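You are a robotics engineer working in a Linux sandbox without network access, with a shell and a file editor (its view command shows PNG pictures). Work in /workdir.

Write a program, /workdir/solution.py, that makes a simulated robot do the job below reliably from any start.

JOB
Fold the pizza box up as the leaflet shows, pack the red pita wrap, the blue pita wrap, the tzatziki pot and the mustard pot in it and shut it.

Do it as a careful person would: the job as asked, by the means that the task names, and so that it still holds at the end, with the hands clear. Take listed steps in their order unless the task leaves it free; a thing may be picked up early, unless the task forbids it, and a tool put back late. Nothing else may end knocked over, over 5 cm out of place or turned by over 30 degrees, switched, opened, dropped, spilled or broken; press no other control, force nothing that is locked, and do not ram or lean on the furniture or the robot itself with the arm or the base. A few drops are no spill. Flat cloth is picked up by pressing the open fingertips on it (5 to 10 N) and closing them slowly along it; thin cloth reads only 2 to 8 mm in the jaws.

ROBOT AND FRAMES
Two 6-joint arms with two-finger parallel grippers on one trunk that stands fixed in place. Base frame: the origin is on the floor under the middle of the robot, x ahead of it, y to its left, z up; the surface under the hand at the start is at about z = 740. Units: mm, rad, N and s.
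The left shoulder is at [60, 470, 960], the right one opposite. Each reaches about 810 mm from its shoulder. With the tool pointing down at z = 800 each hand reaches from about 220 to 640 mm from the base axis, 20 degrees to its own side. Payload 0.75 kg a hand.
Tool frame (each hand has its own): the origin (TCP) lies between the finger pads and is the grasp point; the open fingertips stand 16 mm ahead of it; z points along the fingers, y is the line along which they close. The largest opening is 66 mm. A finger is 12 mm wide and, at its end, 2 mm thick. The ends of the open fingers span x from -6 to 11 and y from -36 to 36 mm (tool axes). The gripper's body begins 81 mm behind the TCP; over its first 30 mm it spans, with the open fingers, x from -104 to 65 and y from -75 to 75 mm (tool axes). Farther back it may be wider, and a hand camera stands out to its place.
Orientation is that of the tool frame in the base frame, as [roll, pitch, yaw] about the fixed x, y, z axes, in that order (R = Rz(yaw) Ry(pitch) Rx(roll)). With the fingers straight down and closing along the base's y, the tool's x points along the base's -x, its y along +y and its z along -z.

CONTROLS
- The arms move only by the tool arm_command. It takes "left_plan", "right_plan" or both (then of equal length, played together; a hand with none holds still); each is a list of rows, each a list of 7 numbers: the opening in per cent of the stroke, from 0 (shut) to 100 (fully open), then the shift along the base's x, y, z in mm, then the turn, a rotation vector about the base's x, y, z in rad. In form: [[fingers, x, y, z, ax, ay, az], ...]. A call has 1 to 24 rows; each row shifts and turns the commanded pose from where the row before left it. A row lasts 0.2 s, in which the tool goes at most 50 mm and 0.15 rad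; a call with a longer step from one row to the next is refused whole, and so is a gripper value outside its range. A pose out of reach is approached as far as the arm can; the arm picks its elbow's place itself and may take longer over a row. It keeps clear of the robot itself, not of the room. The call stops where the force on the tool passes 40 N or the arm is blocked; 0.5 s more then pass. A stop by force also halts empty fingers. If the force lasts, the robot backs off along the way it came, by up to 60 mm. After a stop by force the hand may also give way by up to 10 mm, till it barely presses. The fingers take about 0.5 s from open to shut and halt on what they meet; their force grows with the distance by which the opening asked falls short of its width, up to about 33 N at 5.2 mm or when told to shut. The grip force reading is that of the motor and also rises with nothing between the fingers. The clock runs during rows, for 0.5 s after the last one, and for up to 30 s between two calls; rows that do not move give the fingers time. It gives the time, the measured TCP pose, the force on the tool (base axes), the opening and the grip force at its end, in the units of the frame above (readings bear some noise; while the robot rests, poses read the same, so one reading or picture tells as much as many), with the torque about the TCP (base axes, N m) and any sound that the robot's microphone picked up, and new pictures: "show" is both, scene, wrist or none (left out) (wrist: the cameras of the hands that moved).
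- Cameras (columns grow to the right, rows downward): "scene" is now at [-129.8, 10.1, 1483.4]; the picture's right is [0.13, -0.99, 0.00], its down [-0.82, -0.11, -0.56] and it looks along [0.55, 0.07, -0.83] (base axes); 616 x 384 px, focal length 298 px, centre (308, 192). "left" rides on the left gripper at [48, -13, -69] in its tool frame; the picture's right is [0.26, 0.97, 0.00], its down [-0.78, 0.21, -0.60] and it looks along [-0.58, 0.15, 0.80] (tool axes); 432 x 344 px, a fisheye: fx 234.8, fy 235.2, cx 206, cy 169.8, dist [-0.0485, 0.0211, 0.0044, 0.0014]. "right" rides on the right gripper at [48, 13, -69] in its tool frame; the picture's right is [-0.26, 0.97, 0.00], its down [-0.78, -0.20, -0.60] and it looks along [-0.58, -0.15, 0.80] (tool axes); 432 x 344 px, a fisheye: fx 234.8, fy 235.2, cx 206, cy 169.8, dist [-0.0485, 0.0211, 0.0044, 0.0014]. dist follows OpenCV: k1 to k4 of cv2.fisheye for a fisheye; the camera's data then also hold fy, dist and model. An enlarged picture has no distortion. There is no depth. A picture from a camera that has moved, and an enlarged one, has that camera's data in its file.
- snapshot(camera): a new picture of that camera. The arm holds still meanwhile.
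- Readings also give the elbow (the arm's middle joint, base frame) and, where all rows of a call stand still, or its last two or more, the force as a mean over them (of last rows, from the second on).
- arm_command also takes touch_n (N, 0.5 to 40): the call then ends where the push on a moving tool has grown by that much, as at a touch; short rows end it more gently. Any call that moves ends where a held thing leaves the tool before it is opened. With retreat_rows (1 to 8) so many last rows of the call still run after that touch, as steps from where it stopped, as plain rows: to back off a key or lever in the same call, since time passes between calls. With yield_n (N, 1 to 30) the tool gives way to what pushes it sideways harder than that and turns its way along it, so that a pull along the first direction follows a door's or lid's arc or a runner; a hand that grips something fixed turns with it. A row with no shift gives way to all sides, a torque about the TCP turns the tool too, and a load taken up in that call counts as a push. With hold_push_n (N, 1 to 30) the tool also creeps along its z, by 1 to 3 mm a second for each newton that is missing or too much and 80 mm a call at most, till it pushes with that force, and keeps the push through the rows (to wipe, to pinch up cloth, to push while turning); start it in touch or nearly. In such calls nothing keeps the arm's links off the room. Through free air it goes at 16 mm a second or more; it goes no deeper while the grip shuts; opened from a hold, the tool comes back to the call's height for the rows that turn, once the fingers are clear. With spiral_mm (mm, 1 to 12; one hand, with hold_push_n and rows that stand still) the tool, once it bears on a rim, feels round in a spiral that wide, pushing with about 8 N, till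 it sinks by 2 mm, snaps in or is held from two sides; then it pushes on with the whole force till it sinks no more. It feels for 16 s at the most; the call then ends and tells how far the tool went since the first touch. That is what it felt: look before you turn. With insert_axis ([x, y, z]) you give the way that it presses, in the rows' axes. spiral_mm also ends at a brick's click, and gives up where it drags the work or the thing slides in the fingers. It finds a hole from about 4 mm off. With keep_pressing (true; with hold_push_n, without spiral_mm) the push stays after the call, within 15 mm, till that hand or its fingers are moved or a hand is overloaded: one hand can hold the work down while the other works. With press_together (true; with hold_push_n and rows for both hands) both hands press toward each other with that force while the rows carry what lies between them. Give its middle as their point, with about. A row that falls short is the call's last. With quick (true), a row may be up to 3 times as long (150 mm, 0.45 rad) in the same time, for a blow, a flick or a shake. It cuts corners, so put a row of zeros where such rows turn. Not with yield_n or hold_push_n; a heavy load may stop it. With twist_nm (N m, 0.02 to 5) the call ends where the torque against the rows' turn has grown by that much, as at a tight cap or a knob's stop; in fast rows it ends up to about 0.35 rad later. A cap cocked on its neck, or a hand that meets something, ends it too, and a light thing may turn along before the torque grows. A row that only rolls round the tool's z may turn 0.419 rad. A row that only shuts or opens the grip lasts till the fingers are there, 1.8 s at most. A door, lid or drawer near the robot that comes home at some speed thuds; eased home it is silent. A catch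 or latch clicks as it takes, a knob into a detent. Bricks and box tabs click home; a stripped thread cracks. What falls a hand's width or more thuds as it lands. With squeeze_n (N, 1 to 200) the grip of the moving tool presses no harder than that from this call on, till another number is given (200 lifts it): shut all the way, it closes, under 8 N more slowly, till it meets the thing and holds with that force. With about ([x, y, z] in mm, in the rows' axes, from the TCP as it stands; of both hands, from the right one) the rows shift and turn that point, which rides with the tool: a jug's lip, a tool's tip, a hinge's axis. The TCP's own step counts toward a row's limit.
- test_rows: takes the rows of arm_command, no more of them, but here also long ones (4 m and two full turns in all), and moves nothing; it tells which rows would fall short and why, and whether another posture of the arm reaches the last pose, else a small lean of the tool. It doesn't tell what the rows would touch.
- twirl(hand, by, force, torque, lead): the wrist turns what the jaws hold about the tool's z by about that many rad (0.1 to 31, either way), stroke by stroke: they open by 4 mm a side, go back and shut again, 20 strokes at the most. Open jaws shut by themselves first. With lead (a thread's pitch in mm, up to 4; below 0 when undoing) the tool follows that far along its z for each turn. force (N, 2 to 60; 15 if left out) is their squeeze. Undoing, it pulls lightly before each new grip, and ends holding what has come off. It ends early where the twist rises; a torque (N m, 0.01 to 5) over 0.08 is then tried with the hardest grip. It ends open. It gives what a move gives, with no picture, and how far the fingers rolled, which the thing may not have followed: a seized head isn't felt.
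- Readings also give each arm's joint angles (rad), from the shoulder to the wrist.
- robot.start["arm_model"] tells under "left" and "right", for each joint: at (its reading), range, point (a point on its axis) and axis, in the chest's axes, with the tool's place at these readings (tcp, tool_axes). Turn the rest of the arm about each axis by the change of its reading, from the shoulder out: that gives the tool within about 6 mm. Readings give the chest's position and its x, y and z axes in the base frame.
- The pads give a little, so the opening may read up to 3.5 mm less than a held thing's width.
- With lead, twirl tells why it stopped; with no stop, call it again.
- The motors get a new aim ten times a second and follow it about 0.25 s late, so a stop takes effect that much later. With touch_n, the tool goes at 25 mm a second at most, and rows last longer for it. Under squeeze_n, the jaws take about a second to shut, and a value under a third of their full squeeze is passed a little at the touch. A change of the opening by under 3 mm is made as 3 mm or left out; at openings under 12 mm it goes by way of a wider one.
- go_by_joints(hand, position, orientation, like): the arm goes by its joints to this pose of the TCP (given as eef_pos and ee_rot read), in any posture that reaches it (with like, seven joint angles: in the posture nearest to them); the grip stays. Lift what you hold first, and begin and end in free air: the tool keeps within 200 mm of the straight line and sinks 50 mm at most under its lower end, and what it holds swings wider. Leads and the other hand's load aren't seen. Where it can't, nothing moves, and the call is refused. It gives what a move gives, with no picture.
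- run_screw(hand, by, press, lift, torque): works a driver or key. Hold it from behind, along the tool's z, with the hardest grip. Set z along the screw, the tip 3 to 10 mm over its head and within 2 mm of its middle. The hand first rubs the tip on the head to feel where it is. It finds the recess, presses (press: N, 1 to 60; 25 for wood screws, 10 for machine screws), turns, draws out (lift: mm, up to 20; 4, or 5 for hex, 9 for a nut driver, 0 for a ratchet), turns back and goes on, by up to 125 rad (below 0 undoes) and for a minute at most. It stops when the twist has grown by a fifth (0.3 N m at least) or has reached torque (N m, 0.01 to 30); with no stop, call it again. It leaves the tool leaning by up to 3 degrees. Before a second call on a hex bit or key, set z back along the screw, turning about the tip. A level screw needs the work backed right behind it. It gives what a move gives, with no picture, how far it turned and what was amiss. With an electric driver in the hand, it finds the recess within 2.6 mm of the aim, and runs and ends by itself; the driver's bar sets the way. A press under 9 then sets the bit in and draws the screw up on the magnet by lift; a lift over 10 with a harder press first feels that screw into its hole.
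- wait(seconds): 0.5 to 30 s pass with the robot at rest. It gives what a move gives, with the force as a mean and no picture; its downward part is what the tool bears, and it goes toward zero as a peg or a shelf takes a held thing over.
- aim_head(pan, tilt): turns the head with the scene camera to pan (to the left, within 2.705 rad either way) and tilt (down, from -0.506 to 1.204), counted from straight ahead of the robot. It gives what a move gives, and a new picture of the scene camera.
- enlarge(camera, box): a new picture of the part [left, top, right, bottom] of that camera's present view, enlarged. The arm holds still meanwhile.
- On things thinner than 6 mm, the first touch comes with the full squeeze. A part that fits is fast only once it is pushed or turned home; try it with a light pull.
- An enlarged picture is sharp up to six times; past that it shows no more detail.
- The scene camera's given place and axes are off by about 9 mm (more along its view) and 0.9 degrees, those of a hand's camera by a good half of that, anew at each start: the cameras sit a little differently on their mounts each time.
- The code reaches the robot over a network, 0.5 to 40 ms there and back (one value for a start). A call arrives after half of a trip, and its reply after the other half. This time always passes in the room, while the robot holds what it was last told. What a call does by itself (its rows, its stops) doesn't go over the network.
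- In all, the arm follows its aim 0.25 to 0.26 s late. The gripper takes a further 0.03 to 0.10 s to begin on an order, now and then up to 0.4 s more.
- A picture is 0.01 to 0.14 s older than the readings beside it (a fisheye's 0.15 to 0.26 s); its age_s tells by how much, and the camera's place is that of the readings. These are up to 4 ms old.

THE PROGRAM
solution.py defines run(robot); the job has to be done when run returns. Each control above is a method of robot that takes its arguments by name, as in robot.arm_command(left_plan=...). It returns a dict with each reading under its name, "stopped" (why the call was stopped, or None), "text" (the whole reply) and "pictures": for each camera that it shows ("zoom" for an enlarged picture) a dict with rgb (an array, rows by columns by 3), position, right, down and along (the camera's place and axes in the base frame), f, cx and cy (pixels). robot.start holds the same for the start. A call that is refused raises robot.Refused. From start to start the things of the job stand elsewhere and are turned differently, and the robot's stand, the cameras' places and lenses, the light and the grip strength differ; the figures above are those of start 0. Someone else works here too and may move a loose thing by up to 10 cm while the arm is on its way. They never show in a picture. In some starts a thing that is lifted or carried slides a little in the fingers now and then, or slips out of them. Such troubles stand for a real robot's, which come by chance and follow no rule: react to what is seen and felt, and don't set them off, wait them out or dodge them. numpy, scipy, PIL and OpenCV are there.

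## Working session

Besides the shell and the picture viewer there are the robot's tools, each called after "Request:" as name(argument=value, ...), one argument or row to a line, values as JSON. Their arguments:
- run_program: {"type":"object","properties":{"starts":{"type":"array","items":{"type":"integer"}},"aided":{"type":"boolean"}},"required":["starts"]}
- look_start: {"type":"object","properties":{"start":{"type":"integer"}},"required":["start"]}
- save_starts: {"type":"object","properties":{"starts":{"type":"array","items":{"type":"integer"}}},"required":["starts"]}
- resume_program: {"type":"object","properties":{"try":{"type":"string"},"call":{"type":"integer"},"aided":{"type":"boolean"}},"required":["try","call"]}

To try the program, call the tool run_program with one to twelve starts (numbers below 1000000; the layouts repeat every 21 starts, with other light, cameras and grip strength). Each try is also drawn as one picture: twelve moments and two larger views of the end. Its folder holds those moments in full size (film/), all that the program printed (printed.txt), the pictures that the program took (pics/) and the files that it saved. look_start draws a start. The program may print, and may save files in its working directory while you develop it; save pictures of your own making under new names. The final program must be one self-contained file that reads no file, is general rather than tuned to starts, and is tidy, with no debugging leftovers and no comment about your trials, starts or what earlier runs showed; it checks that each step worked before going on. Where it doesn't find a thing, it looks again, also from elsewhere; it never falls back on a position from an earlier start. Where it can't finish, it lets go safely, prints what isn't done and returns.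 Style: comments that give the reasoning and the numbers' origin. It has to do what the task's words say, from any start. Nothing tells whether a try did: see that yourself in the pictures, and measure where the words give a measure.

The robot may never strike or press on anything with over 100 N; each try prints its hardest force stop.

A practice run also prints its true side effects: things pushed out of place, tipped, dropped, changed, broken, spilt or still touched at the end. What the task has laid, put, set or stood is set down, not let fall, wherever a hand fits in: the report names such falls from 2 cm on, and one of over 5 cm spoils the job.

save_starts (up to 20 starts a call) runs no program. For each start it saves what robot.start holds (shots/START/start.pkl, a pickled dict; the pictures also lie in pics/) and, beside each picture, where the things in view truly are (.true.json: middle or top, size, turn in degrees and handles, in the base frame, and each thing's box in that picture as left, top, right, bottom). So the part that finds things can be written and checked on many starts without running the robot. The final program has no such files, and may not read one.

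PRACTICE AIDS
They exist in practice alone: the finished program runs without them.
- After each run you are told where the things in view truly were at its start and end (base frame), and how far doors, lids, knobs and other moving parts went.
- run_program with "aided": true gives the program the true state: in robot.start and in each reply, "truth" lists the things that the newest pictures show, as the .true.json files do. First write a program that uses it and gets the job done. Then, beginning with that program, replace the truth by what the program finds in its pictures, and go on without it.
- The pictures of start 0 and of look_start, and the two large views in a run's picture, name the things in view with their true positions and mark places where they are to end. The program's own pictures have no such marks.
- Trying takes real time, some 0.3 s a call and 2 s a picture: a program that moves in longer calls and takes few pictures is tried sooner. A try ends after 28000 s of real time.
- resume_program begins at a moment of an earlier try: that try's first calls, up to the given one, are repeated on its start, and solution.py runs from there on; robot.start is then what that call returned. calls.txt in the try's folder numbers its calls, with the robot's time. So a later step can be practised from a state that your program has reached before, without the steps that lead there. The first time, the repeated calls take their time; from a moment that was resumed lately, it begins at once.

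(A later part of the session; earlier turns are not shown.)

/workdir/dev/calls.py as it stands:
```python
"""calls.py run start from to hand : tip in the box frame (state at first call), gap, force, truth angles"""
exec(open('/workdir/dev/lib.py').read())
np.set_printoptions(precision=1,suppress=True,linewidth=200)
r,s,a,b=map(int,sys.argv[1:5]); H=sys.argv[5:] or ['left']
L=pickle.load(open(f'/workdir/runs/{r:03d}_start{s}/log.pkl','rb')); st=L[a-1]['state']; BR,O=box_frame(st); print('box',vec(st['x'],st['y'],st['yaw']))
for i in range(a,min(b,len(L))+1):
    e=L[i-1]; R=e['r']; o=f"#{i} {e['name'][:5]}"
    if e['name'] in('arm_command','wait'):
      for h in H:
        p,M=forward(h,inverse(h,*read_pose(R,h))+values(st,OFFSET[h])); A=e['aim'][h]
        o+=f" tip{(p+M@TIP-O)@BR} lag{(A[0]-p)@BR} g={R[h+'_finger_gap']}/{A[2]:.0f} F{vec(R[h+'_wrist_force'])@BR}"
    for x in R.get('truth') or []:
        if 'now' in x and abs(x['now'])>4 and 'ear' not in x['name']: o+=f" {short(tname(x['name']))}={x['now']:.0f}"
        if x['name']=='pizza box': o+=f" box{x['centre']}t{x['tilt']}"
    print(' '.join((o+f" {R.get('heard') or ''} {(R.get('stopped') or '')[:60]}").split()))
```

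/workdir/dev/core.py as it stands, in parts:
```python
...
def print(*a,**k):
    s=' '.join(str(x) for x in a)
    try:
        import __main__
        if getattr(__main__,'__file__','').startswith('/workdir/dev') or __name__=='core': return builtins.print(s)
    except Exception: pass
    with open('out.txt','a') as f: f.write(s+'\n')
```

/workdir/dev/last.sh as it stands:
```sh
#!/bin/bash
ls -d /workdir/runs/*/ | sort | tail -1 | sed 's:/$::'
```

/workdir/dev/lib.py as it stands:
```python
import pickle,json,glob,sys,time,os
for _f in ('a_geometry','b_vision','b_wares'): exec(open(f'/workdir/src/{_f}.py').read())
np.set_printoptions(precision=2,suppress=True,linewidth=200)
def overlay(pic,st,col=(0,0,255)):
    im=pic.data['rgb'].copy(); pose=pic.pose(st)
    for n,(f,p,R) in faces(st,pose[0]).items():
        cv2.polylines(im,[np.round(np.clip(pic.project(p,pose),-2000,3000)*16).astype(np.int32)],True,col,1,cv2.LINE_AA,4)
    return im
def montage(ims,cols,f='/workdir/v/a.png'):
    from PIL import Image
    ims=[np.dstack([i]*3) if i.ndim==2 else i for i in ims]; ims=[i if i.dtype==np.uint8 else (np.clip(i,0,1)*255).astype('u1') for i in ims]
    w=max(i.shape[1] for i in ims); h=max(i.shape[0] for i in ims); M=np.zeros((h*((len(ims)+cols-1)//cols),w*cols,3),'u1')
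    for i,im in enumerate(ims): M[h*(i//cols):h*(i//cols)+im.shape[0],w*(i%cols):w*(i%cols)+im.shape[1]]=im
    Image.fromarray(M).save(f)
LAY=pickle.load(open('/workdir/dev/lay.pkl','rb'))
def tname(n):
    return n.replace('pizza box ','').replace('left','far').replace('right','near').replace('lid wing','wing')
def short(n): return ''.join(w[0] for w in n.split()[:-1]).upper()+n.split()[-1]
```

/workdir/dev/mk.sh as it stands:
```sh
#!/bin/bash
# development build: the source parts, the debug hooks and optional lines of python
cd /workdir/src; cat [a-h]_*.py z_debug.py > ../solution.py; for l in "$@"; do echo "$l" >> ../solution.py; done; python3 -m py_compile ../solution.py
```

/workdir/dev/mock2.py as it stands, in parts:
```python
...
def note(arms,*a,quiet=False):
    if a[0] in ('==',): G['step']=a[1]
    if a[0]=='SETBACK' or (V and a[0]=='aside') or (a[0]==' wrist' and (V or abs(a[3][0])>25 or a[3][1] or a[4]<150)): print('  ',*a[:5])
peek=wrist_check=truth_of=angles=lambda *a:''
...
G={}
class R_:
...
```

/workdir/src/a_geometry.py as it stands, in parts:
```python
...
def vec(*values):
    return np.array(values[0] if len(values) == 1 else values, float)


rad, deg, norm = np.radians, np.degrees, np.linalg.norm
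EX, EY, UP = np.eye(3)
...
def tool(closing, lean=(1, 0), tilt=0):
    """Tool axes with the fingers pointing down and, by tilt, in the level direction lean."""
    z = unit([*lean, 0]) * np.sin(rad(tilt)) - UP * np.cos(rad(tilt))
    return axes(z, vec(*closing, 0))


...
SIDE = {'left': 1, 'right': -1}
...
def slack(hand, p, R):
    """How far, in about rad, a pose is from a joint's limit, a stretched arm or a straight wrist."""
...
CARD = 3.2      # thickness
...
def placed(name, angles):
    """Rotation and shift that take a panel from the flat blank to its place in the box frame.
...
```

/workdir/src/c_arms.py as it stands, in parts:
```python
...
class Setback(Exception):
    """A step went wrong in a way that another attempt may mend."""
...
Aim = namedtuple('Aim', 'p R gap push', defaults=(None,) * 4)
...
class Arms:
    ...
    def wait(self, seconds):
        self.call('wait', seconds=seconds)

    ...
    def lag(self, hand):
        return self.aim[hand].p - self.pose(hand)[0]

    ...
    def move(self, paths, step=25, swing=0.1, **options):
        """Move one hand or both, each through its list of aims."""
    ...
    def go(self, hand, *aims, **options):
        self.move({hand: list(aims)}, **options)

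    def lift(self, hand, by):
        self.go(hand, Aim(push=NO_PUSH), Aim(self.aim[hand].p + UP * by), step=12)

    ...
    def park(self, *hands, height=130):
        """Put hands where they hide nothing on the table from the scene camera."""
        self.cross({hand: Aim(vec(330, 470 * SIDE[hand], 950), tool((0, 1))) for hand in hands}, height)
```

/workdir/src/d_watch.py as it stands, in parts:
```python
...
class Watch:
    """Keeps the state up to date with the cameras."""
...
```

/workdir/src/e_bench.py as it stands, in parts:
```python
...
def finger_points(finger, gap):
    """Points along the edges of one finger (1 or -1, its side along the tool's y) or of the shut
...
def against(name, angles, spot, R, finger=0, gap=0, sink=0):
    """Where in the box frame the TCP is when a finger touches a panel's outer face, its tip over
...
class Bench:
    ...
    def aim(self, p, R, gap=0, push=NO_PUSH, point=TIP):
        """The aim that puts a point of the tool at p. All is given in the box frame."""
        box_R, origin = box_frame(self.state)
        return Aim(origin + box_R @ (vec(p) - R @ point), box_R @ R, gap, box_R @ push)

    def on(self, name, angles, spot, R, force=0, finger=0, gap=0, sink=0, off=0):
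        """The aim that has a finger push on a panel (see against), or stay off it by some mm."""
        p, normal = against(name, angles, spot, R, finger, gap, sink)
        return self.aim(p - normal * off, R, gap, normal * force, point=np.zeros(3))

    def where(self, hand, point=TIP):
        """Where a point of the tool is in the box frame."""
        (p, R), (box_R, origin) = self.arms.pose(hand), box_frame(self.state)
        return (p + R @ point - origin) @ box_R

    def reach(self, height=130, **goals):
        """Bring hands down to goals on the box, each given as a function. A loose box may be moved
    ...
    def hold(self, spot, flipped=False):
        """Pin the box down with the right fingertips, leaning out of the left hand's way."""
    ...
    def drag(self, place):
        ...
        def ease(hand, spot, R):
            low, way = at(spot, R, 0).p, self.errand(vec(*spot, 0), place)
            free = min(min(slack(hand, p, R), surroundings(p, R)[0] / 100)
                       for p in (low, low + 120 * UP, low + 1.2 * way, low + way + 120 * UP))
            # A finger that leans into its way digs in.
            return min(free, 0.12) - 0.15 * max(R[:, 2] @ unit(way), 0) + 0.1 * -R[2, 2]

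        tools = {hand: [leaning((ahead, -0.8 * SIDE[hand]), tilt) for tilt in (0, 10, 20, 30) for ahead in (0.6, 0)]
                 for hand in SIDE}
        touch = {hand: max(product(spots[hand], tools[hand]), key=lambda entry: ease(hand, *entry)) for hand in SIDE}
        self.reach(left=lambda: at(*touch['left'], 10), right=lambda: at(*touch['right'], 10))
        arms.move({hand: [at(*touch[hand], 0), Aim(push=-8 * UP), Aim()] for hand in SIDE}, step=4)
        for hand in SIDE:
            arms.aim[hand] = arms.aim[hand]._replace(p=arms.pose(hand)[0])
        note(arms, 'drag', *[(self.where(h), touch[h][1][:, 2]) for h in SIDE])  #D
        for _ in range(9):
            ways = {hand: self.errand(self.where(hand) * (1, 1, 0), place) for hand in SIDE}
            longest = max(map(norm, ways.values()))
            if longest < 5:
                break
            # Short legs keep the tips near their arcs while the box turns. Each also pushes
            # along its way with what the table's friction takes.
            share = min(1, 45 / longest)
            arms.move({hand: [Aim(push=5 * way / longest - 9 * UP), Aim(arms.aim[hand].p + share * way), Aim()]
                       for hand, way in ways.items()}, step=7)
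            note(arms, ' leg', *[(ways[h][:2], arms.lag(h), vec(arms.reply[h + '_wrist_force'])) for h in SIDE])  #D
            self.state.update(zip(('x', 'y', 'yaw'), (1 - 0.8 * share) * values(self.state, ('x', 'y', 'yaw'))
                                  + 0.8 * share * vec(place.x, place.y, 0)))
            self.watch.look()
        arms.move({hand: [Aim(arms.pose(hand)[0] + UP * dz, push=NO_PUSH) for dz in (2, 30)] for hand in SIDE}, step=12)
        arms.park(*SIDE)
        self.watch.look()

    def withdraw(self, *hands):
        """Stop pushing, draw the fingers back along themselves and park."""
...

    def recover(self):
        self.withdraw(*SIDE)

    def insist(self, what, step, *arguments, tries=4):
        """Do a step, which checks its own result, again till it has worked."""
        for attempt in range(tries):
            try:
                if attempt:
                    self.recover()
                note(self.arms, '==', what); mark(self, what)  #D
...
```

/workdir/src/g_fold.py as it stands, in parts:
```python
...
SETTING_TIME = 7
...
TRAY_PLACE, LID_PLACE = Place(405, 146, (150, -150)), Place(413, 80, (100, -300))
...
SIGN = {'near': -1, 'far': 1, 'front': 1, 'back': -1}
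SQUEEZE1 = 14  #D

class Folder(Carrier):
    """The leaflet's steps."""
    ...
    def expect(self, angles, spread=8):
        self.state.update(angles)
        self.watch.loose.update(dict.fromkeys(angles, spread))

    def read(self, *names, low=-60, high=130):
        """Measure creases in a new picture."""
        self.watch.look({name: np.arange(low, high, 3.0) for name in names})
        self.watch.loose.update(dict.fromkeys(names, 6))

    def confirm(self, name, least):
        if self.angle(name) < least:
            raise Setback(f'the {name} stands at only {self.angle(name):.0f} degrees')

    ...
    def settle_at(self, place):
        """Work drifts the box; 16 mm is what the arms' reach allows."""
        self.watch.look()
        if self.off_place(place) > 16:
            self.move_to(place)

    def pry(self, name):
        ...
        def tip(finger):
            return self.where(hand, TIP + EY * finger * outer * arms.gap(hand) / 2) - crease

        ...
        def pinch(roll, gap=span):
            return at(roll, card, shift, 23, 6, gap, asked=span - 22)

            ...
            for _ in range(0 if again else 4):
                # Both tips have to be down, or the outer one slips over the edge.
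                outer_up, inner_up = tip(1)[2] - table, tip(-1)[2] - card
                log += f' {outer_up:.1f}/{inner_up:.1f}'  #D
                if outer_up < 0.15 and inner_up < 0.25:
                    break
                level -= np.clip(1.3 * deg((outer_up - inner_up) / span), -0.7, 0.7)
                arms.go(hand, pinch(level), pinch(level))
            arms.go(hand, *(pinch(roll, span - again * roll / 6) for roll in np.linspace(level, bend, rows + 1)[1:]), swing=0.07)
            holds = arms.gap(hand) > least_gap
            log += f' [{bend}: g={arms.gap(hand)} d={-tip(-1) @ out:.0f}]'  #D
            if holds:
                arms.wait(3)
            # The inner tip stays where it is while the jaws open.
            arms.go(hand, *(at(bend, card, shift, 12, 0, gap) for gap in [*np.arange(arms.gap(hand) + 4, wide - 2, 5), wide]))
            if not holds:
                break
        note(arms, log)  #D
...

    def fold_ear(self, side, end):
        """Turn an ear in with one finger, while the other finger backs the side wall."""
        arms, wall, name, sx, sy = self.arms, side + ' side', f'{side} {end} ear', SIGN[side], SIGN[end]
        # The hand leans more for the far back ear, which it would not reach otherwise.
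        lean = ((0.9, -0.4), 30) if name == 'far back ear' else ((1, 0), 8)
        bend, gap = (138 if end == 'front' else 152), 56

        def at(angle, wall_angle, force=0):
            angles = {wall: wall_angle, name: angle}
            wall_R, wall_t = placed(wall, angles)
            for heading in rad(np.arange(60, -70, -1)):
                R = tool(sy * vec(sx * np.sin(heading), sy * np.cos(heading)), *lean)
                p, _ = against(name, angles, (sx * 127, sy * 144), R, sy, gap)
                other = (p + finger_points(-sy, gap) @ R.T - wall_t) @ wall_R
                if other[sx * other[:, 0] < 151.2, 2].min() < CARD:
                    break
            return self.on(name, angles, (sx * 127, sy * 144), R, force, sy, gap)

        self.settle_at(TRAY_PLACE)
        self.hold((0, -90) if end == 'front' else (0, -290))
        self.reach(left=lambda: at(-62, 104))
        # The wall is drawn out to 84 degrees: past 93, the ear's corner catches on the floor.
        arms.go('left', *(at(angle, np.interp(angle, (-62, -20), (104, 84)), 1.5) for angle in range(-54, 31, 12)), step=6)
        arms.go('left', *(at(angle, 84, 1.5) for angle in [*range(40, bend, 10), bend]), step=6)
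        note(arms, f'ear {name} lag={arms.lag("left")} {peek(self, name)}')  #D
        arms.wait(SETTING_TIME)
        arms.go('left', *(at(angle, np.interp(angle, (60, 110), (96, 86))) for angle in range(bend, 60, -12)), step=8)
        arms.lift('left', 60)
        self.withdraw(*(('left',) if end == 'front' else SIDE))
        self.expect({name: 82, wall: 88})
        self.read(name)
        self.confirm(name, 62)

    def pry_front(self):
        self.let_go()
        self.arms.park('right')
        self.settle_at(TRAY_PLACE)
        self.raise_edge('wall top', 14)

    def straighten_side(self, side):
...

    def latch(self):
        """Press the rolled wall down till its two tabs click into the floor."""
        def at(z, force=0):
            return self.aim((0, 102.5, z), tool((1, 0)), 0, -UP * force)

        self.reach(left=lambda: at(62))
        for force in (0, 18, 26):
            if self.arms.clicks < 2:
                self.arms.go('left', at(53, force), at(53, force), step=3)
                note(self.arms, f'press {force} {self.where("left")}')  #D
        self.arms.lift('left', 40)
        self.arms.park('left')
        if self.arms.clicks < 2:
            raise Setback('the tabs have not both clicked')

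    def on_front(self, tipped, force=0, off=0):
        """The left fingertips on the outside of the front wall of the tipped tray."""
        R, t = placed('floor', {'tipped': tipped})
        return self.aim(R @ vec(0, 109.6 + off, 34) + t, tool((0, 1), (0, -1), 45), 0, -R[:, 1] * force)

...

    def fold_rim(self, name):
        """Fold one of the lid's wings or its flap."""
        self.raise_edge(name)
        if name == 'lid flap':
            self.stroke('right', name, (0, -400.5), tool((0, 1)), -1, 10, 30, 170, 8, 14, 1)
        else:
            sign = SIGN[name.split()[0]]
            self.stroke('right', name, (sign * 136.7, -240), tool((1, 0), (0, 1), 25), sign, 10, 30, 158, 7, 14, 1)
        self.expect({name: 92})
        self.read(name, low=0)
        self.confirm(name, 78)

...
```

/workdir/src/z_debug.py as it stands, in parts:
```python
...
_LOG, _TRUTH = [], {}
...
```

```bash
cd /workdir; python3 dev/calls.py 62 18 305 313 left right | cut -c1-260; python3 dev/calls.py 62 18 324 327 left right| cut -c1-260; ls runs/062_start18/film; ls runs/062_start18/pics | sed -n '85,110p' | tr '\n' ' '
```

```text
box [392.3 139.3   0.1]
#305 arm_c tip[-63.4 330.3 194.9] lag[-0.1 0.6 -0.9] g=56.2/56 F[ 1.5 0.8 -2.3] tip[ 0.6 -288.1 13.8] lag[-0.6 -1.8 -1.8] g=0.0/0 F[-2.8 -2.2 2.6] box[386.0, 134.0, 742.0]t0
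#306 arm_c tip[-63.2 330.4 195.2] lag[-0.3 0.5 -1.2] g=56.2/56 F[ 2.7 -0.8 -1.1] tip[ 1. -289.2 8.6] lag[-0.9 -0.7 -2.5] g=0.0/0 F[ 7.2 7.4 18.1] box[385.0, 133.0, 741.0]t0
#307 enlar box[385.0, 133.0, 741.0]t0
#308 arm_c tip[114.4 -98.1 117. ] lag[ 0.8 -0.6 -1. ] g=56.2/56 F[-4.4 6.1 0.5] tip[ 0.6 -289.7 8.6] lag[-0.5 -0.2 -2.4] g=0.0/0 F[ 7.2 7.6 20.6] box[385.0, 133.0, 741.0]t0 Fside=85 Nside=81
#309 arm_c tip[114.6 -99.7 37.7] lag[ 0.7 1. -0.1] g=56.2/56 F[-0.1 0. 2.1] tip[ 0.3 -289.8 8.5] lag[-0.2 -0. -2.3] g=0.0/0 F[ 8.1 6.2 19.8] box[385.0, 133.0, 742.0]t0 Fside=85 Nside=81
#310 arm_c tip[113.8 -99.2 23.1] lag[ 1.3 0.5 -0.5] g=56.2/56 F[-4.2 4.9 4.8] tip[ 0.2 -289.9 8.5] lag[-0.1 0.1 -2.3] g=0.0/0 F[ 7.9 5.8 20.1] box[385.0, 133.0, 741.0]t0 Fside=82 Nside=81
#311 arm_c tip[ 108.1 -129.7 21. ] lag[-4.8 0.6 -4.1] g=57.8/56 F[ 9.3 -10. -3.4] tip[ 0.3 -290.9 8.5] lag[-0.2 1. -2.4] g=0.0/0 F[ 6.3 4.2 24.8] box[387.0, 132.0, 748.0]t3 Fside=92 Nside=81
#312 arm_c tip[ 104.4 -127.4 21.5] lag[-14.9 82.5 6.5] g=57.5/56 F[-3.1 4.3 -1.4] tip[ -1.5 -288.5 8.2] lag[ 1.5 -1.3 -2.1] g=0.0/0 F[-0.4 0.4 5.4] box[383.0, 133.0, 747.0]t3 Fside=92 Nside=81 stopped in row 4 (left hand): the arm was blocked (hand on s
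#313 arm_c tip[ 79.1 -117.8 97.8] lag[ -6. 5.5 -15.5] g=56.4/56 F[ 3.9 -5.5 -1.3] tip[ -1.2 -288.7 8.4] lag[ 1.3 -1.1 -2.3] g=0.0/0 F[-0.2 1. 1.4] box[385.0, 133.0, 742.0]t0 Fside=90 Nside=81
box [390.4 137.6  -0.2]
#324 arm_c tip[ 125.1 -104. 65.5] lag[ -9. 5.6 -27.6] g=56.2/56 F[-1. 2.3 9.1] tip[ 1.9 -288.6 8.3] lag[-0.4 -0.4 -2.2] g=0.0/0 F[ 6.8 6.4 22.4] box[383.0, 132.0, 741.0]t0 Fside=85 Nside=81
#325 arm_c tip[ 134.9 -102.6 63.7] lag[-18.5 3.8 -40.4] g=54.5/56 F[ 1.8 7.4 27.2] tip[ 2. -289. 8.5] lag[-0.5 0. -2.4] g=0.0/0 F[ 8.1 5.9 21.2] box[383.0, 132.0, 741.0]t0 Fside=73 Nside=81
#326 arm_c tip[ 140.3 -103.1 63.1] lag[-35.2 -26.8 -45. ] g=55.9/56 F[ 6.1 -6. 3.5] tip[ 1.5 -288.7 8.1] lag[ 0. -0.3 -2. ] g=0.0/0 F[-1.5 -4.1 7.2] box[384.0, 131.0, 741.0]t0 Fside=66 stopped in row 3 (left hand): the force on the tool passed i
#327 arm_c tip[103.9 -90.5 137.1] lag[ 0.3 3.8 -16.2] g=56.4/56 F[ 5.8 -5.7 -2.4] tip[ 1.5 -288.6 8.3] lag[-0. -0.1 -0.2] g=0.0/0 F[ 0.3 -1.4 3.5] box[384.0, 132.0, 741.0]t0 Fside=77 Nside=81
00_0s.png
01_33s.png
02_58s.png
03_94s.png
04_122s.png
05_178s.png
06_222s.png
07_309s.png
08_386s.png
09_535s.png
10_633s.png
11_706s.png
146_left.json 146_left.png 164_zoom.json 164_zoom.png 169_zoom.json 169_zoom.png 171_zoom.json 171_zoom.png 174_zoom.json 174_zoom.png 176_zoom.json 176_zoom.png 179_zoom.json 179_zoom.png 180_zoom.json 180_zoom.png 183_zoom.json 183_zoom.png 186_left.json 186_left.png 206_zoom.json 206_zoom.png 207_zoom.json 207_zoom.png 210_zoom.json 210_zoom.png 
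```

View /workdir/runs/062_start18/film.png

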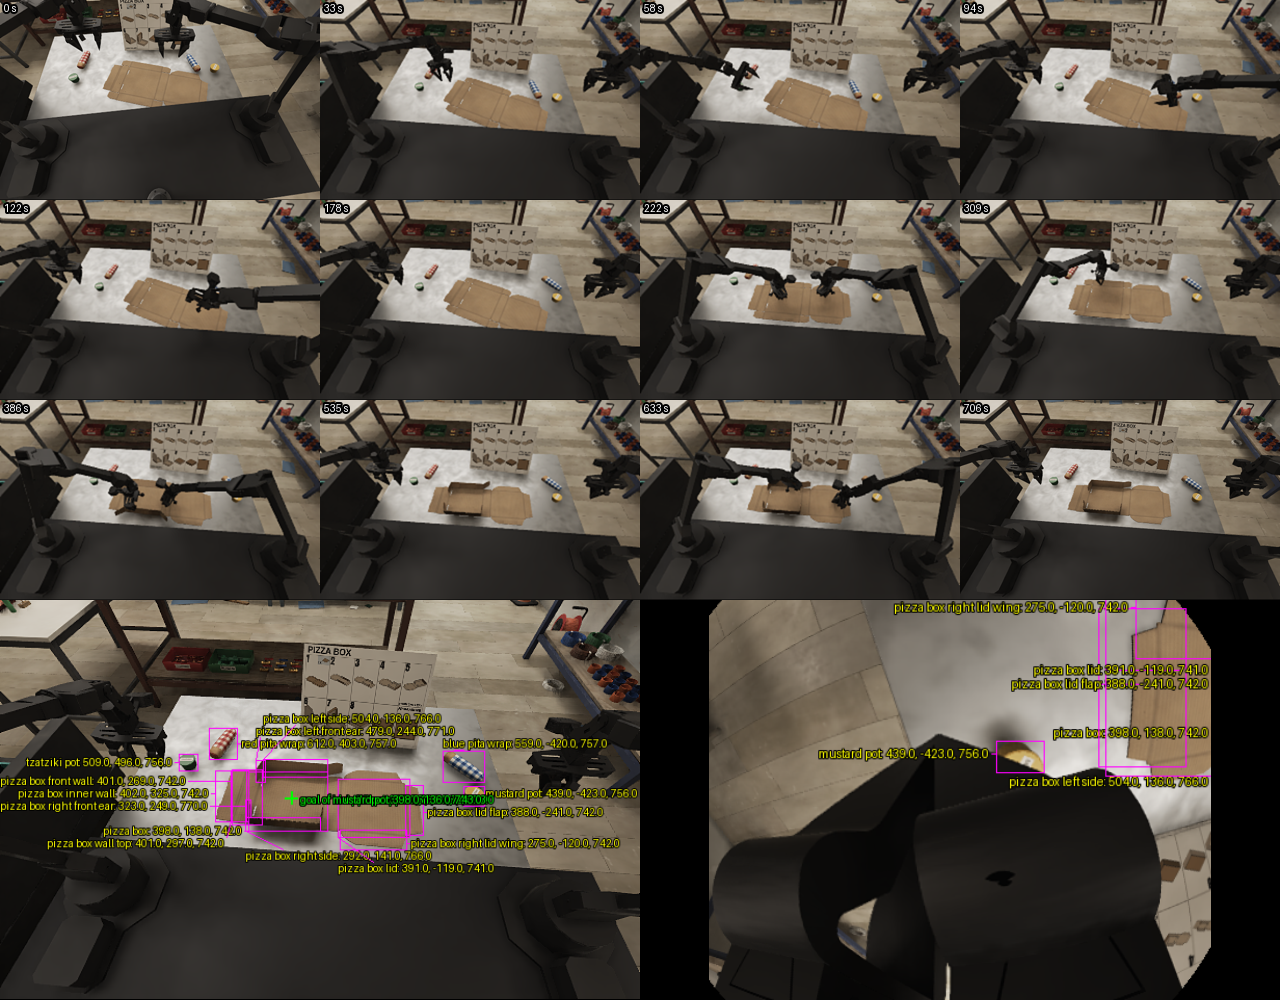

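```bash
cd /workdir; sed -i "s/ and 'ear' not in x\['name'\]/ and ('ear' not in x['name'] or os.environ.get('EAR'))/" dev/calls.py; EAR=1 python3 dev/calls.py 62 18 307 315 left | cut -c1-260;  EAR=1 python3 dev/calls.py 62 0 340 347 left | cut -c1-260; EAR=1 python3 dev/calls.py 61 13 1 700 left | grep -n "FBear" | sed -n '1,400p' | grep -E "FBear=(-?[0-9]+)" | awk -F'FBear=' '{split($2,a," "); if(a[1]!=p) print $0; p=a[1]}' | cut -c1-220 | head -20
```

```text
box [392.3 139.3   0.1]
#307 enlar box[385.0, 133.0, 741.0]t0 NBear=87 FBear=-45 NFear=79
#308 arm_c tip[114.4 -98.1 117. ] lag[ 0.8 -0.6 -1. ] g=56.2/56 F[-4.4 6.1 0.5] box[385.0, 133.0, 741.0]t0 FBear=-45 Fside=85 NBear=87 FFear=81 Nside=81
#309 arm_c tip[114.6 -99.7 37.7] lag[ 0.7 1. -0.1] g=56.2/56 F[-0.1 0. 2.1] box[385.0, 133.0, 742.0]t0 FBear=-45 Fside=85 NBear=87 FFear=81 Nside=81
#310 arm_c tip[113.8 -99.2 23.1] lag[ 1.3 0.5 -0.5] g=56.2/56 F[-4.2 4.9 4.8] box[385.0, 133.0, 741.0]t0 FBear=-41 Fside=82 NBear=87 FFear=81 Nside=81
#311 arm_c tip[ 108.1 -129.7 21. ] lag[-4.8 0.6 -4.1] g=57.8/56 F[ 9.3 -10. -3.4] box[387.0, 132.0, 748.0]t3 Fside=92 NBear=87 FFear=81 Nside=81
#312 arm_c tip[ 104.4 -127.4 21.5] lag[-14.9 82.5 6.5] g=57.5/56 F[-3.1 4.3 -1.4] box[383.0, 133.0, 747.0]t3 Fside=92 NBear=87 FFear=81 Nside=81 stopped in row 4 (left hand): the arm was blocked (hand on s
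#313 arm_c tip[ 79.1 -117.8 97.8] lag[ -6. 5.5 -15.5] g=56.4/56 F[ 3.9 -5.5 -1.3] box[385.0, 133.0, 742.0]t0 FBear=-16 Fside=90 NBear=87 Nside=81 FFear=81
#314 arm_c tip[ 78.2 -117.5 98.4] lag[ -5.1 5.2 -16.1] g=56.4/56 F[ 3.4 -4.4 -1.6] box[385.0, 133.0, 742.0]t0 FBear=-16 Fside=90 NBear=87 Nside=81 FFear=81
#315 arm_c tip[-60. 324.8 208.9] lag[ -3.3 5.6 -14.9] g=56.4/56 F[ 4. -0.1 -1.9] box[385.0, 133.0, 742.0]t0 NFear=79 FFear=81 Nside=81 Fside=90
box [397.9 139.5   0.2]
#340 arm_c tip[114.4 -97. 116.5] lag[ 1.1 -1.2 -0.5] g=56.4/56 F[-4.7 5.1 -0.2] box[391.0, 143.0, 742.0]t0 FBear=-44 Fside=84 NBear=87 FFear=81 Nside=81
#341 arm_c tip[114.5 -99.5 38.1] lag[ 0.9 1.2 -0.5] g=56.4/56 F[ 1.9 -1.6 2.3] box[391.0, 143.0, 741.0]t0 FBear=-44 Fside=84 NBear=87 FFear=81 Nside=81
#342 arm_c tip[114.7 -96.3 19.5] lag[ 0.8 -1.8 3. ] g=56.4/56 F[-1.9 1.8 1.7] box[391.0, 142.0, 742.0]t0 FBear=-44 Fside=84 NBear=87 FFear=81 Nside=81
#343 arm_c tip[ 105.8 -131.7 22.1] lag[-2.3 3.1 -5.2] g=56.8/56 F[ 5. -6.3 -2.4] box[392.0, 142.0, 741.0]t0 FBear=7 Fside=85 NBear=87 FFear=81 Nside=81
#344 arm_c tip[ 88.5 -55. 35.3] lag[ 1.5 12.5 -7.6] g=56.8/56 F[ 4.6 -5.2 -2.4] box[392.0, 142.0, 741.0]t0 FBear=127 Fside=82 FFear=81 NBear=87 Nside=81
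#345 arm_c tip[ 92.4 -44. 30.5] lag[-2.6 1. -2.8] g=56.8/56 F[ 0.7 -2.9 0.2] box[392.0, 142.0, 741.0]t0 FBear=148 Fside=80 FFear=81 NBear=87 Nside=81
#346 enlar box[392.0, 142.0, 741.0]t0 FBear=148 Fside=80 FFear=81 NBear=87 Nside=81
#347 wait tip[ 92. -42.6 29.4] lag[-2.2 -0.4 -1.7] g=56.4/56 F[ 0.2 -0.9 0. ] box[391.0, 142.0, 741.0]t0 FBear=149 Fside=80 FFear=81 NBear=87 Nside=81
290:#289 arm_c tip[52.5 95.9 21.4] lag[-6.3 -5.9 -4. ] g=61.2/60 F[15.2 -3.8 4.3] box[407.0, 146.0, 741.0]t0 Fside=137 FFear=-4 FBear=-4 NBear=-41 Nside=94
291:#290 arm_c tip[50.3 95.9 19.2] lag[-3.9 -6. -1.7] g=61.6/60 F[16.5 -3.8 7.8] box[407.0, 146.0, 741.0]t0 Fside=141 FFear=-13 FBear=-13 NBear=-41 Nside=94
292:#291 arm_c tip[48.7 96.2 18. ] lag[-2.4 -6.2 -0.6] g=61.6/60 F[15.2 -2.9 13.9] box[406.0, 145.0, 741.0]t0 Fside=144 FFear=-20 FBear=-20 NBear=-41 Nside=94
293:#292 arm_c tip[47.2 96.5 16.8] lag[-0.9 -6.5 0.6] g=62.0/60 F[13.5 -3.2 15.8] box[406.0, 145.0, 741.0]t0 Fside=147 FFear=-28 FBear=-28 NBear=-41 Nside=94
294:#293 arm_c tip[45.7 96.8 15.9] lag[ 0.5 -6.8 1.5] g=62.0/60 F[14.7 -3.5 17.1] box[405.0, 145.0, 741.0]t0 Fside=149 FFear=-37 FBear=-37 NBear=-41 Nside=94
295:#294 arm_c tip[42.7 97.2 11.8] lag[ 3.4 -7.1 5.6] g=62.0/60 F[13.7 -3.7 17.8] box[405.0, 145.0, 741.0]t0 Fside=159 FFear=-69 FBear=-69 NBear=-40 Nside=94
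296:#295 enlar box[405.0, 145.0, 741.0]t0 Fside=159 FFear=-70 FBear=-70 NBear=-40 Nside=94
297:#296 wait tip[41.1 97.4 10.8] lag[ 4.9 -7.3 6.6] g=61.6/60 F[12.1 -2.2 22.8] box[404.0, 145.0, 741.0]t0 Fside=161 FFear=-79 FBear=-79 NBear=-40 Nside=94
298:#297 arm_c tip[86.9 91.9 32.5] lag[ 3. -3.9 3.6] g=60.1/60 F[-5.8 2.7 0.9] box[404.0, 145.0, 741.0]t0 Fside=96 FFear=-44 NBear=-40 FBear=-44 Nside=94
359:#358 arm_c tip[112.9 -86.3 20.1] lag[-1.9 1.2 -3.2] g=56.2/56 F[ 5.1 -4.8 -2.3] box[408.0, 141.0, 741.0]t0 FBear=11 Fside=88 NBear=88 FFear=79 Nside=83
360:#359 arm_c tip[ 95. -11. 32.5] lag[ 0.6 11.4 -4.7] g=56.2/56 F[ 4.6 -6.5 -3.4] box[408.0, 141.0, 742.0]t0 FBear=136 Fside=82 FFear=79 NBear=88 Nside=83
361:#360 arm_c tip[98.2 -0.4 28.6] lag[-2.8 0.3 -0.9] g=56.2/56 F[ 0.1 -2.5 0.7] box[408.0, 141.0, 741.0]t0 Fside=82 FBear=154 FFear=79 NBear=88
363:#362 wait tip[97.8 0.5 27.5] lag[-2.4 -0.6 0.2] g=56.2/56 F[-0.4 -0.7 0. ] box[408.0, 141.0, 741.0]t0 Fside=82 FBear=155 FFear=79 NBear=88
364:#363 arm_c tip[ 89.9 -67.8 26.1] lag[-1.8 -1.1 -1.1] g=56.2/56 F[-3.9 5.4 1.3] box[408.0, 141.0, 741.0]t0 FBear=92 Fside=82 NBear=88 Nside=83 FFear=79
450:#449 wait tip[ 12.3 135.3 89.1] lag[-1.3 -6.4 1. ] g=2.0/0 F[-5.6 5.2 0. ] box[408.0, 134.0, 741.0]t0 Iwall=4 Wtop=16 Fwall=85 NBear=88 FBear=91 FFear=89 Nside=83 NFear=89 Fside=86
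```

```bash
cd /workdir; python3 - <<'E'
def sub(f,a,b,n=1):
    s=open('src/'+f).read(); assert s.count(a)>=1,(f,a); open('src/'+f,'w').write(s.replace(a,b) if n==0 else s.replace(a,b,n))
def between(f,a,b,new):
    s=open('src/'+f).read(); i=s.index(a); j=s.index(b,i); open('src/'+f,'w').write(s[:i]+new+s[j:])
between('g_fold.py','    def fold_ear(','    def pry_front(','''    def fold_ear(self, side, end):
        """Turn an ear in with one finger, while the other finger backs the side wall."""
        arms, wall, name, sx, sy = self.arms, side + ' side', f'{side} {end} ear', SIGN[side], SIGN[end]
        # The hand leans more for the far back ear, which it would not reach otherwise.
        lean = EAR_LEAN if name == 'far back ear' else ((1, 0), 8)
        bend, gap = (138 if end == 'front' else 152), 56

        def at(angle, wall_angle, force=0, off=0):
            # The fingers sink as they go, so that their friction keeps the tray down. If it
            # tipped backwards, a back ear would catch on the edge of the back wall.
            spot = sx * np.interp(angle, (-50, 30), (133, 124)), sy * 144
            angles = {wall: wall_angle, name: angle}
            wall_R, wall_t = placed(wall, angles)
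            for heading in rad(np.arange(75, -70, -1)):
                R = tool(sy * vec(sx * np.sin(heading), sy * np.cos(heading)), *lean)
                p, normal = against(name, angles, spot, R, sy, gap)
                other = (p - normal * off + finger_points(-sy, gap) @ R.T - wall_t) @ wall_R
                if other[sx * other[:, 0] < 151.2, 2].min() < CARD + off:
                    break
            return self.on(name, angles, spot, R, force, sy, gap, off=off)

        self.settle_at(TRAY_PLACE)
        self.read(name)
        start, upright = int(min(self.angle(name), 50)) - 10, self.angle(wall)
        self.hold((0, -90) if end == 'front' else (0, -290))
        self.reach(left=lambda: at(start, upright, off=8))
        # The wall is drawn out to 84 degrees: past 93, the ear's corner catches on the floor.
        arms.go('left', *(at(angle, np.interp(angle, (start, start + 35), (upright, 84)), 1.5)
                          for angle in [*range(start + 10, bend, 10), bend]), step=6)
        note(arms, f'ear {name} from {start} {upright:.0f} lag={arms.lag("left")} {peek(self, name)}')  #D
        arms.wait(SETTING_TIME)
        arms.go('left', *(at(angle, np.interp(angle, (60, 110), (96, 86))) for angle in range(bend, 60, -12)), step=8)
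        arms.lift('left', 60)
        self.withdraw(*(('left',) if end == 'front' else SIDE))
        self.expect({name: 82, wall: 85})
        self.read(name)
        self.confirm(name, 62)

''')
sub('g_fold.py',"SQUEEZE1 = 14  #D","SQUEEZE1 = 14; EAR_LEAN = ((0.73, -0.68), 16)  #D")
E
bash dev/mk.sh; cat > /tmp/e.py <<'E'
import sys; sys.argv=['x','[]']
exec(open('/workdir/dev/mock2.py').read())
Folder.settle_at=lambda *a:None
for lean in [((0.9,-0.4),30),((0.73,-0.68),12),((0.73,-0.68),16),((0.73,-0.68),20),((0.4,-0.9),20),((0.4,-0.9),24)]:
  EAR_LEAN=lean; o=[]
  for d in [(0,0,0),(11,-11,0),(0,0,6),(0,0,-6),(-11,11,0)]:
    G.update(calls=0,t=0,step='s',worst={}); j=Folder(R_()); j.arms.park(*SIDE,height=240); j.state.update(x=405+d[0],y=146+d[1],yaw=d[2]); j.state.update({'far side':84,'far back ear':-45}); G['step']='e'
    Watch.look=lambda *a,**k:None; j.confirm=lambda *a:None
    try: j.fold_ear('far','back'); o.append(f"{G['worst']['e'][0]:.2f}/{G['worst']['e'][1]:.0f}")
    except Setback as s: o.append('X')
  print(lean,o)
E
python3 /tmp/e.py
```

```text
((0.9, -0.4), 30) ['0.17/50', '0.19/50', '0.23/50', '0.07/50', '0.14/50']
((0.73, -0.68), 12) ['-0.05/50', 'X', '-0.04/50', '-0.05/50', '0.05/50']
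((0.73, -0.68), 16) ['0.05/50', '-0.05/50', '0.06/50', '0.05/50', '0.14/50']
((0.73, -0.68), 20) ['0.14/50', '0.04/50', '0.15/50', '0.07/50', '0.14/50']
((0.4, -0.9), 20) ['0.10/50', '-0.00/50', '0.12/50', '0.07/50', '0.14/50']
((0.4, -0.9), 24) ['0.17/50', '0.08/50', '0.21/50', '0.07/50', '0.14/50']
```

```bash
cd /workdir; python3 - <<'E'
def sub(f,a,b,n=1):
    s=open('src/'+f).read(); assert s.count(a)>=1,(f,a); open('src/'+f,'w').write(s.replace(a,b) if n==0 else s.replace(a,b,n))
def between(f,a,b,new):
    s=open('src/'+f).read(); i=s.index(a); j=s.index(b,i); open('src/'+f,'w').write(s[:i]+new+s[j:])
sub('g_fold.py',"EAR_LEAN if name","((0.5, -0.87), 22) if name")
sub('g_fold.py',"SQUEEZE1 = 14; EAR_LEAN = ((0.73, -0.68), 16)  #D","SQUEEZE1 = 12; SQUEEZE2 = 22; TRACE = False  #D")
sub('g_fold.py','''            arms.go(hand, *(pinch(roll, span - again * roll / 6) for roll in np.linspace(level, bend, rows + 1)[1:]), swing=0.07)
''','''            rolls = [pinch(roll, span - again * roll / 6) for roll in np.linspace(level, bend, rows + 1)[1:]]
            if TRACE and not again:  #D
                peek(self, name)  #D
                for k, r in enumerate(rolls):  #D
                    arms.go(hand, r, swing=0.07, **({'squeeze_n': SQUEEZE2} if k == 2 else {}))  #D
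                    note(arms, f"   {k} g={arms.gap(hand)} grip={arms.reply[hand + '_grip_force']} o={tip(1)[2] - table:.1f} i={tip(-1)[2] - card:.1f} d={-tip(-1) @ out:.1f} F={vec(arms.reply[hand + '_wrist_force'])} a={_TRUTH[name]['now']}")  #D
                rolls = rolls[-1:] * 3  #D
            arms.go(hand, *rolls[:2], swing=0.07)
            arms.go(hand, *rolls[2:], swing=0.07, squeeze_n=squeeze if again else SQUEEZE2)
''')
between('g_fold.py','    def latch(','    def on_front(','''    def latch(self):
        """Press the rolled wall down, so that its two tabs are right home in the floor."""
        def at(z, force=0):
            return self.aim((0, 102.5, z), tool((1, 0)), 0, -UP * force)

        self.reach(left=lambda: at(62))
        self.arms.go('left', at(53), at(52, 14), *[at(51, 24)] * 3, step=3)
        note(self.arms, f'press {self.where("left")} {peek(self, "")}')  #D
        self.arms.lift('left', 40)
        self.arms.park('left')
        if self.arms.clicks < 2:
            raise Setback('the tabs have not both clicked')

''')
sub('g_fold.py','''    def fold_rim(''','''    def recover(self):
        if self.held_at == 'left' and self.angle('tipped'):
            self.arms.go('left', Aim(push=-24 * UP))
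            self.withdraw('right')
        else:
            self.state['tipped'] = 0
            super().recover()

    def fold_rim(''')
sub('e_bench.py',"[at(*touch[hand], 0), Aim(push=-8 * UP), Aim()]","[at(*touch[hand], -1), Aim(push=-11 * UP), Aim()]")
sub('e_bench.py',"Aim(push=5 * way / longest - 9 * UP)","Aim(push=6 * way / longest - 11 * UP)")
sub('e_bench.py','''            if longest < 5:
                break
''','''            share = min(1, 45 / longest)
            if longest < 5 or any(slack(hand, arms.aim[hand].p + share * way, arms.aim[hand].R) < -0.05
                                  or norm(self.where(hand)[:2] - touch[hand][0]) > 40 for hand, way in ways.items()):
                break
''')
sub('e_bench.py','''            share = min(1, 45 / longest)
            arms.move({hand: [Aim(push''','''            arms.move({hand: [Aim(push''')
sub('e_bench.py',"low + 1.2 * way","low + 1.25 * way")
E
bash dev/mk.sh "RESUME=('062_start0',522); TRACE=True; UNTIL='lift the lid flap'"
```

```text
(no output)
```

Request:
resume_program(
  try="062_start0",
  call=522,
  aided=true,
)

```text
start 0: the program ran to its end; ended at 1024 s after 121 calls; force stops 2, the hardest at 40 N; side effects: pita box right dust is still touched; picture: runs/063_start0/film.png
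truly, at the start (base frame, mm): pizza box middle [401.0, 93.0, 741.0], turned 143.0 degrees; red pita wrap middle [251.0, 479.0, 757.0], turned -18.0 degrees; pizza box inside top [400.0, 91.0, 743.0], turned 143.0 degrees; blue pita wrap middle [415.0, -390.0, 757.0], turned 120.0 degrees; tzatziki pot middle [436.0, 506.0, 756.0], turned -3.0 degrees; mustard pot middle [263.0, -275.0, 756.0], turned -131.0 degrees; pizza box inner wall middle [514.0, 241.0, 741.0], turned to 0.0 degrees (shut 90.0, open 0.0); pizza box wall top middle [497.0, 219.0, 741.0], turned to 0.0 degrees (shut 90.0, open 0.0); pizza box right front ear middle [381.0, 274.0, 741.0], turned to 0.0 degrees (shut 90.0, open 0.0); pizza box back wall middle [322.0, -12.0, 741.0], turned to -0.0 degrees (shut 90.0, open 0.0); pizza box front wall middle [481.0, 197.0, 741.0], turned to -0.0 degrees (shut 90.0, open 0.0); pizza box left back ear middle [423.0, -88.0, 741.0], turned to 0.0 degrees (shut 90.0, open 0.0); pizza box lid middle [246.0, -113.0, 741.0], turned to -0.0 degrees (shut 90.0, open 0.0); pizza box left lid wing middle [337.0, -186.0, 741.0], turned to 0.0 degrees (shut 90.0, open 0.0); pizza box left side middle [502.0, 16.0, 741.0], turned to 0.0 degrees (shut 90.0, open 0.0); pizza box right back ear middle [222.0, 64.0, 741.0], turned to 0.0 degrees (shut 90.0, open 0.0)
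truly, at the end (base frame, mm): pizza box middle [380.0, 124.0, 741.0], turned -167.0 degrees; red pita wrap middle [251.0, 479.0, 757.0], turned -18.0 degrees; pizza box inside top [380.0, 122.0, 743.0], turned -167.0 degrees; blue pita wrap middle [415.0, -390.0, 757.0], turned 120.0 degrees; tzatziki pot middle [440.0, 552.0, 756.0], turned -16.0 degrees; mustard pot middle [288.0, -391.0, 756.0], turned 83.0 degrees; pizza box lid flap middle [457.0, -215.0, 869.0], turned to 0.6 degrees (shut 90.0, open 0.0); pizza box right lid wing middle [321.0, -135.0, 821.0], turned to 24.2 degrees (shut 90.0, open 0.0); pizza box lid middle [433.0, -110.0, 813.0], turned to -2.3 degrees (shut 90.0, open 0.0); pizza box left lid wing middle [547.0, -87.0, 814.0], turned to 0.2 degrees (shut 90.0, open 0.0); pizza box right back ear middle [331.0, 5.0, 766.0], turned to 86.4 degrees (shut 90.0, open 0.0); pizza box back wall middle [408.0, -1.0, 754.0], turned to 29.7 degrees (shut 90.0, open 0.0); pizza box left back ear middle [475.0, 38.0, 766.0], turned to 87.6 degrees (shut 90.0, open 0.0); pizza box wall top middle [357.0, 225.0, 791.0], turned to 80.9 degrees (shut 90.0, open 0.0); pizza box front wall middle [356.0, 228.0, 766.0], turned to 89.5 degrees (shut 90.0, open 0.0); pizza box inner wall middle [358.0, 221.0, 767.0], turned to 98.1 degrees (shut 90.0, open 0.0)
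truly, parts that move: pizza box inner wall turns from 90 (shut) to 0 (open) degrees: 0 at the start, -1.3 to 109.7 on the way, 98.1 at the end; pizza box wall top turns from 90 (shut) to 0 (open) degrees: 0 at the start, -0.1 to 97.3 on the way, 80.9 at the end; pizza box right front ear turns from 90 (shut) to 0 (open) degrees: 0 at the start, -74 to 129.8 on the way, 89.6 at the end; pizza box back wall turns from 90 (shut) to 0 (open) degrees: -0 at the start, -0 to 90.2 on the way, 29.7 at the end; pizza box front wall turns from 90 (shut) to 0 (open) degrees: -0 at the start, -0.2 to 90.6 on the way, 89.5 at the end; pizza box left back ear turns from 90 (shut) to 0 (open) degrees: 0 at the start, -78.9 to 149.4 on the way, 87.6 at the end; pizza box lid turns from 90 (shut) to 0 (open) degrees: -0 at the start, -2.3 to 0.8 on the way, -2.3 at the end; pizza box left lid wing turns from 90 (shut) to 0 (open) degrees: 0 at the start, 0 to 0.2 on the way, 0.2 at the end
lift the near wing: stopped in row 2 (right hand): the force on the tool passed its limit at 40 N (the readings are from after the stop); the commanded pose is now the measured one
lift the near wing: stopped in row 6 (right hand): the force on the tool passed its limit at 40 N (the readings are from after the stop); the commanded pose is now the measured one
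lift the near wing: the box is not to be seen as expected
lift the near wing: the box is not to be seen as expected
Not done: lift the near wing, lift the far wing, lift the lid flap
```

```bash
cd /workdir; d=$(dev/last.sh); echo $d; cut -c1-200 $d/out.txt | sed 's/  */ /g'; cat $d/printed.txt | tail -5
```

```text
/workdir/runs/063_start0
#522 864s == lift the near wing
#536 884s 0 g=50.8 grip=9.7 o=2.3 i=-0.1 d=12.6 F=[-7.5 -3.9 23.4] a=3.7
#537 885s 1 g=50.8 grip=10.3 o=4.8 i=-0.2 d=12.8 F=[-6.7 -4.5 23.9] a=7.3
#538 886s 2 g=50.5 grip=18.9 o=7.2 i=-0.0 d=12.6 F=[-7.6 -4.6 24.4] a=10.5
#539 887s 3 g=50.2 grip=18.7 o=9.8 i=-0.1 d=12.7 F=[-7.3 -4.8 23.9] a=14.3
#540 888s 4 g=50.2 grip=17.8 o=12.0 i=-0.0 d=12.6 F=[-7.1 -4.6 24.1] a=17.5
#541 889s 5 g=45.9 grip=17.7 o=14.2 i=0.2 d=8.6 F=[-10. -4.3 23.8] a=20.6
#542 890s 6 g=38.9 grip=17.7 o=14.6 i=0.2 d=1.6 F=[-13. -3.4 25.3] a=21.4
#543 891s 7 g=38.6 grip=17.7 o=16.1 i=0.2 d=1.3 F=[-11.9 -2.7 24.8] a=23.7
#544 892s 8 g=38.3 grip=18.7 o=18.3 i=0.5 d=1.0 F=[-11.2 -3.5 22.4] a=26.7
#547 895s pry near wing wrist=[-0.2 1.8 0.2] q=1.0 zo=1.3 zi=4.2 out=8.3 7.8/-0.1 7.7/-0.1 -1.0/0.8 | seat d=13 g=51.2 -0.1/-0.0 [22: g=38.3 d=1]
#550 901s look! [414.2 81.8 0.6] q=0.90 Nwing=-6
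#564 922s 0 g=48.5 grip=10.1 o=2.4 i=-0.0 d=13.1 F=[-8.9 -2.8 24.6] a=12.3
#565 923s 1 g=48.5 grip=9.3 o=4.7 i=-0.2 d=13.3 F=[-9.5 -3.3 24.6] a=15.9
#566 924s 2 g=47.9 grip=18.7 o=7.6 i=0.3 d=13.2 F=[-9.2 -2.4 23.2] a=19.5
#567 925s 3 g=43.9 grip=14.3 o=9.4 i=0.2 d=9.3 F=[-10. -1.8 23. ] a=22.4
#568 926s 4 g=38.9 grip=19.2 o=10.7 i=0.1 d=4.3 F=[-13.7 -2.4 25.1] a=24.6
#569 927s 5 g=38.9 grip=19.0 o=12.2 i=-0.0 d=4.4 F=[-11.4 -2.7 24.4] a=27.2
#570 927s 6 g=38.3 grip=17.6 o=14.4 i=0.2 d=3.9 F=[-12.1 -1.6 23. ] a=30.3
#571 928s 7 g=38.0 grip=19.0 o=16.4 i=0.5 d=3.8 F=[-12. -1.3 23.2] a=33.2
#572 929s 8 g=38.0 grip=17.8 o=18.0 i=0.4 d=3.8 F=[-12.2 -1.6 22.2] a=35.9
#575 931s STOP stopped in row 2 (right hand): the force on the tool passed its limit at 40 N (the readings are from after the stop); the commanded pose is now the me
#575 931s SETBACK lift the near wing stopped in row 2 (right hand): the force on the tool passed its limit at 40 N (the readings are from after the stop); the commanded pose is now the measured one
#578 939s == lift the near wing
#580 944s look [405. 89.7 5.1] q=0.89 Nwing=-5/14
#593 958s 0 g=49.2 grip=9.2 o=2.0 i=-0.0 d=12.4 F=[-4.8 -3.5 21. ] a=19.3
#594 959s 1 g=48.8 grip=9.7 o=4.7 i=0.1 d=12.3 F=[-4.8 -5. 22.1] a=23.1
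#595 960s 2 g=42.2 grip=12.9 o=7.1 i=0.4 d=6.6 F=[-9.8 -3.7 23.3] a=26.9
#596 960s 3 g=37.3 grip=15.9 o=8.3 i=0.2 d=1.8 F=[-12.8 -4.2 28.2] a=29.3
#597 961s 4 g=37.0 grip=18.9 o=10.2 i=0.2 d=1.3 F=[-12.1 -5.4 25. ] a=32.0
#598 962s 5 g=37.0 grip=18.9 o=11.8 i=0.2 d=1.7 F=[-11.6 -5.3 24.9] a=34.8
#599 963s 6 g=36.6 grip=18.0 o=13.7 i=0.3 d=1.3 F=[-10.9 -4.3 23.2] a=37.7
#600 963s 7 g=36.3 grip=17.5 o=15.3 i=0.3 d=1.1 F=[-9.2 -4.3 20.9] a=40.7
#601 964s 8 g=36.3 grip=17.1 o=17.1 i=0.5 d=1.1 F=[-10.2 -4.9 22.1] a=43.4
#604 968s pry near wing wrist=[-5.6 0.5 -0.1] q=0.6 zo=1.5 zi=4.1 out=8.5 7.8/-0.2 1.1/0.4 -1.4/0.6 | seat d=12 g=49.5 -0.0/-0.1 [22: g=36.0 d=1]
#607 974s look! [393. 98.8 9.9] q=0.84 Nwing=0
#609 979s look [392. 98. 10.3] q=0.83 Nwing=2/20
#621 993s 0 g=50.8 grip=10.1 o=2.5 i=-0.2 d=13.2 F=[-6.7 -3.3 24. ] a=24.1
#622 994s 1 g=50.5 grip=9.8 o=5.0 i=-0.3 d=13.5 F=[-7.1 -4.4 24.4] a=28.3
#623 996s 2 g=40.6 grip=14.4 o=7.0 i=-0.2 d=4.4 F=[-13.6 -5.6 24.5] a=31.9
#624 996s 3 g=38.0 grip=14.3 o=8.8 i=0.2 d=2.0 F=[-13.6 -6.8 24.6] a=34.7
#625 997s 4 g=35.0 grip=17.6 o=10.1 i=0.0 d=-0.7 F=[-12.8 -6.2 25.8] a=36.7
#626 998s 5 g=34.6 grip=16.2 o=12.1 i=0.2 d=-0.9 F=[-12.7 -6.1 24.2] a=39.9
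#627 999s 6 g=34.6 grip=16.3 o=13.4 i=0.1 d=-0.7 F=[-11.4 -4.4 22.8] a=42.4
#628 1000s 7 g=34.6 grip=15.9 o=15.5 i=0.4 d=-0.7 F=[-13.9 -6.6 24.1] a=45.7
#629 1000s 8 g=34.6 grip=15.0 o=16.8 i=0.3 d=-0.6 F=[-12.9 -6.2 22.3] a=48.3
#632 1003s STOP stopped in row 6 (right hand): the force on the tool passed its limit at 40 N (the readings are from after the stop); the commanded pose is now the me
#632 1003s SETBACK lift the near wing stopped in row 6 (right hand): the force on the tool passed its limit at 40 N (the readings are from after the stop); the commanded pose is now the measured one
#634 1010s == lift the near wing
#636 1014s look [392. 98. 10.3] q=0.51 [17. -9. -3.7] Bwall=0/30 Nwing=2/24
#638 1014s look [381. 102. 18.3] q=0.51 [ 6. -5. 4.3] Bwall=0/30 Nwing=2/24
#638 1014s SETBACK lift the near wing the box is not to be seen as expected
#639 1019s == lift the near wing
#641 1023s look [381. 102. 18.3] q=0.48 [ 1. -21. 5.3] Bwall=0/30 Nwing=2/24
#643 1023s look [387. 120. 18.3] q=0.47 [ 7. -4. 5.3] Bwall=0/30 Nwing=2/24
#643 1023s SETBACK lift the near wing the box is not to be seen as expected
lift the near wing: stopped in row 2 (right hand): the force on the tool passed its limit at 40 N (the readings are from after the stop); the commanded pose is now the measured one
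lift the near wing: stopped in row 6 (right hand): the force on the tool passed its limit at 40 N (the readings are from after the stop); the commanded pose is now the measured one
lift the near wing: the box is not to be seen as expected
lift the near wing: the box is not to be seen as expected
Not done: lift the near wing, lift the far wing, lift the lid flap
```

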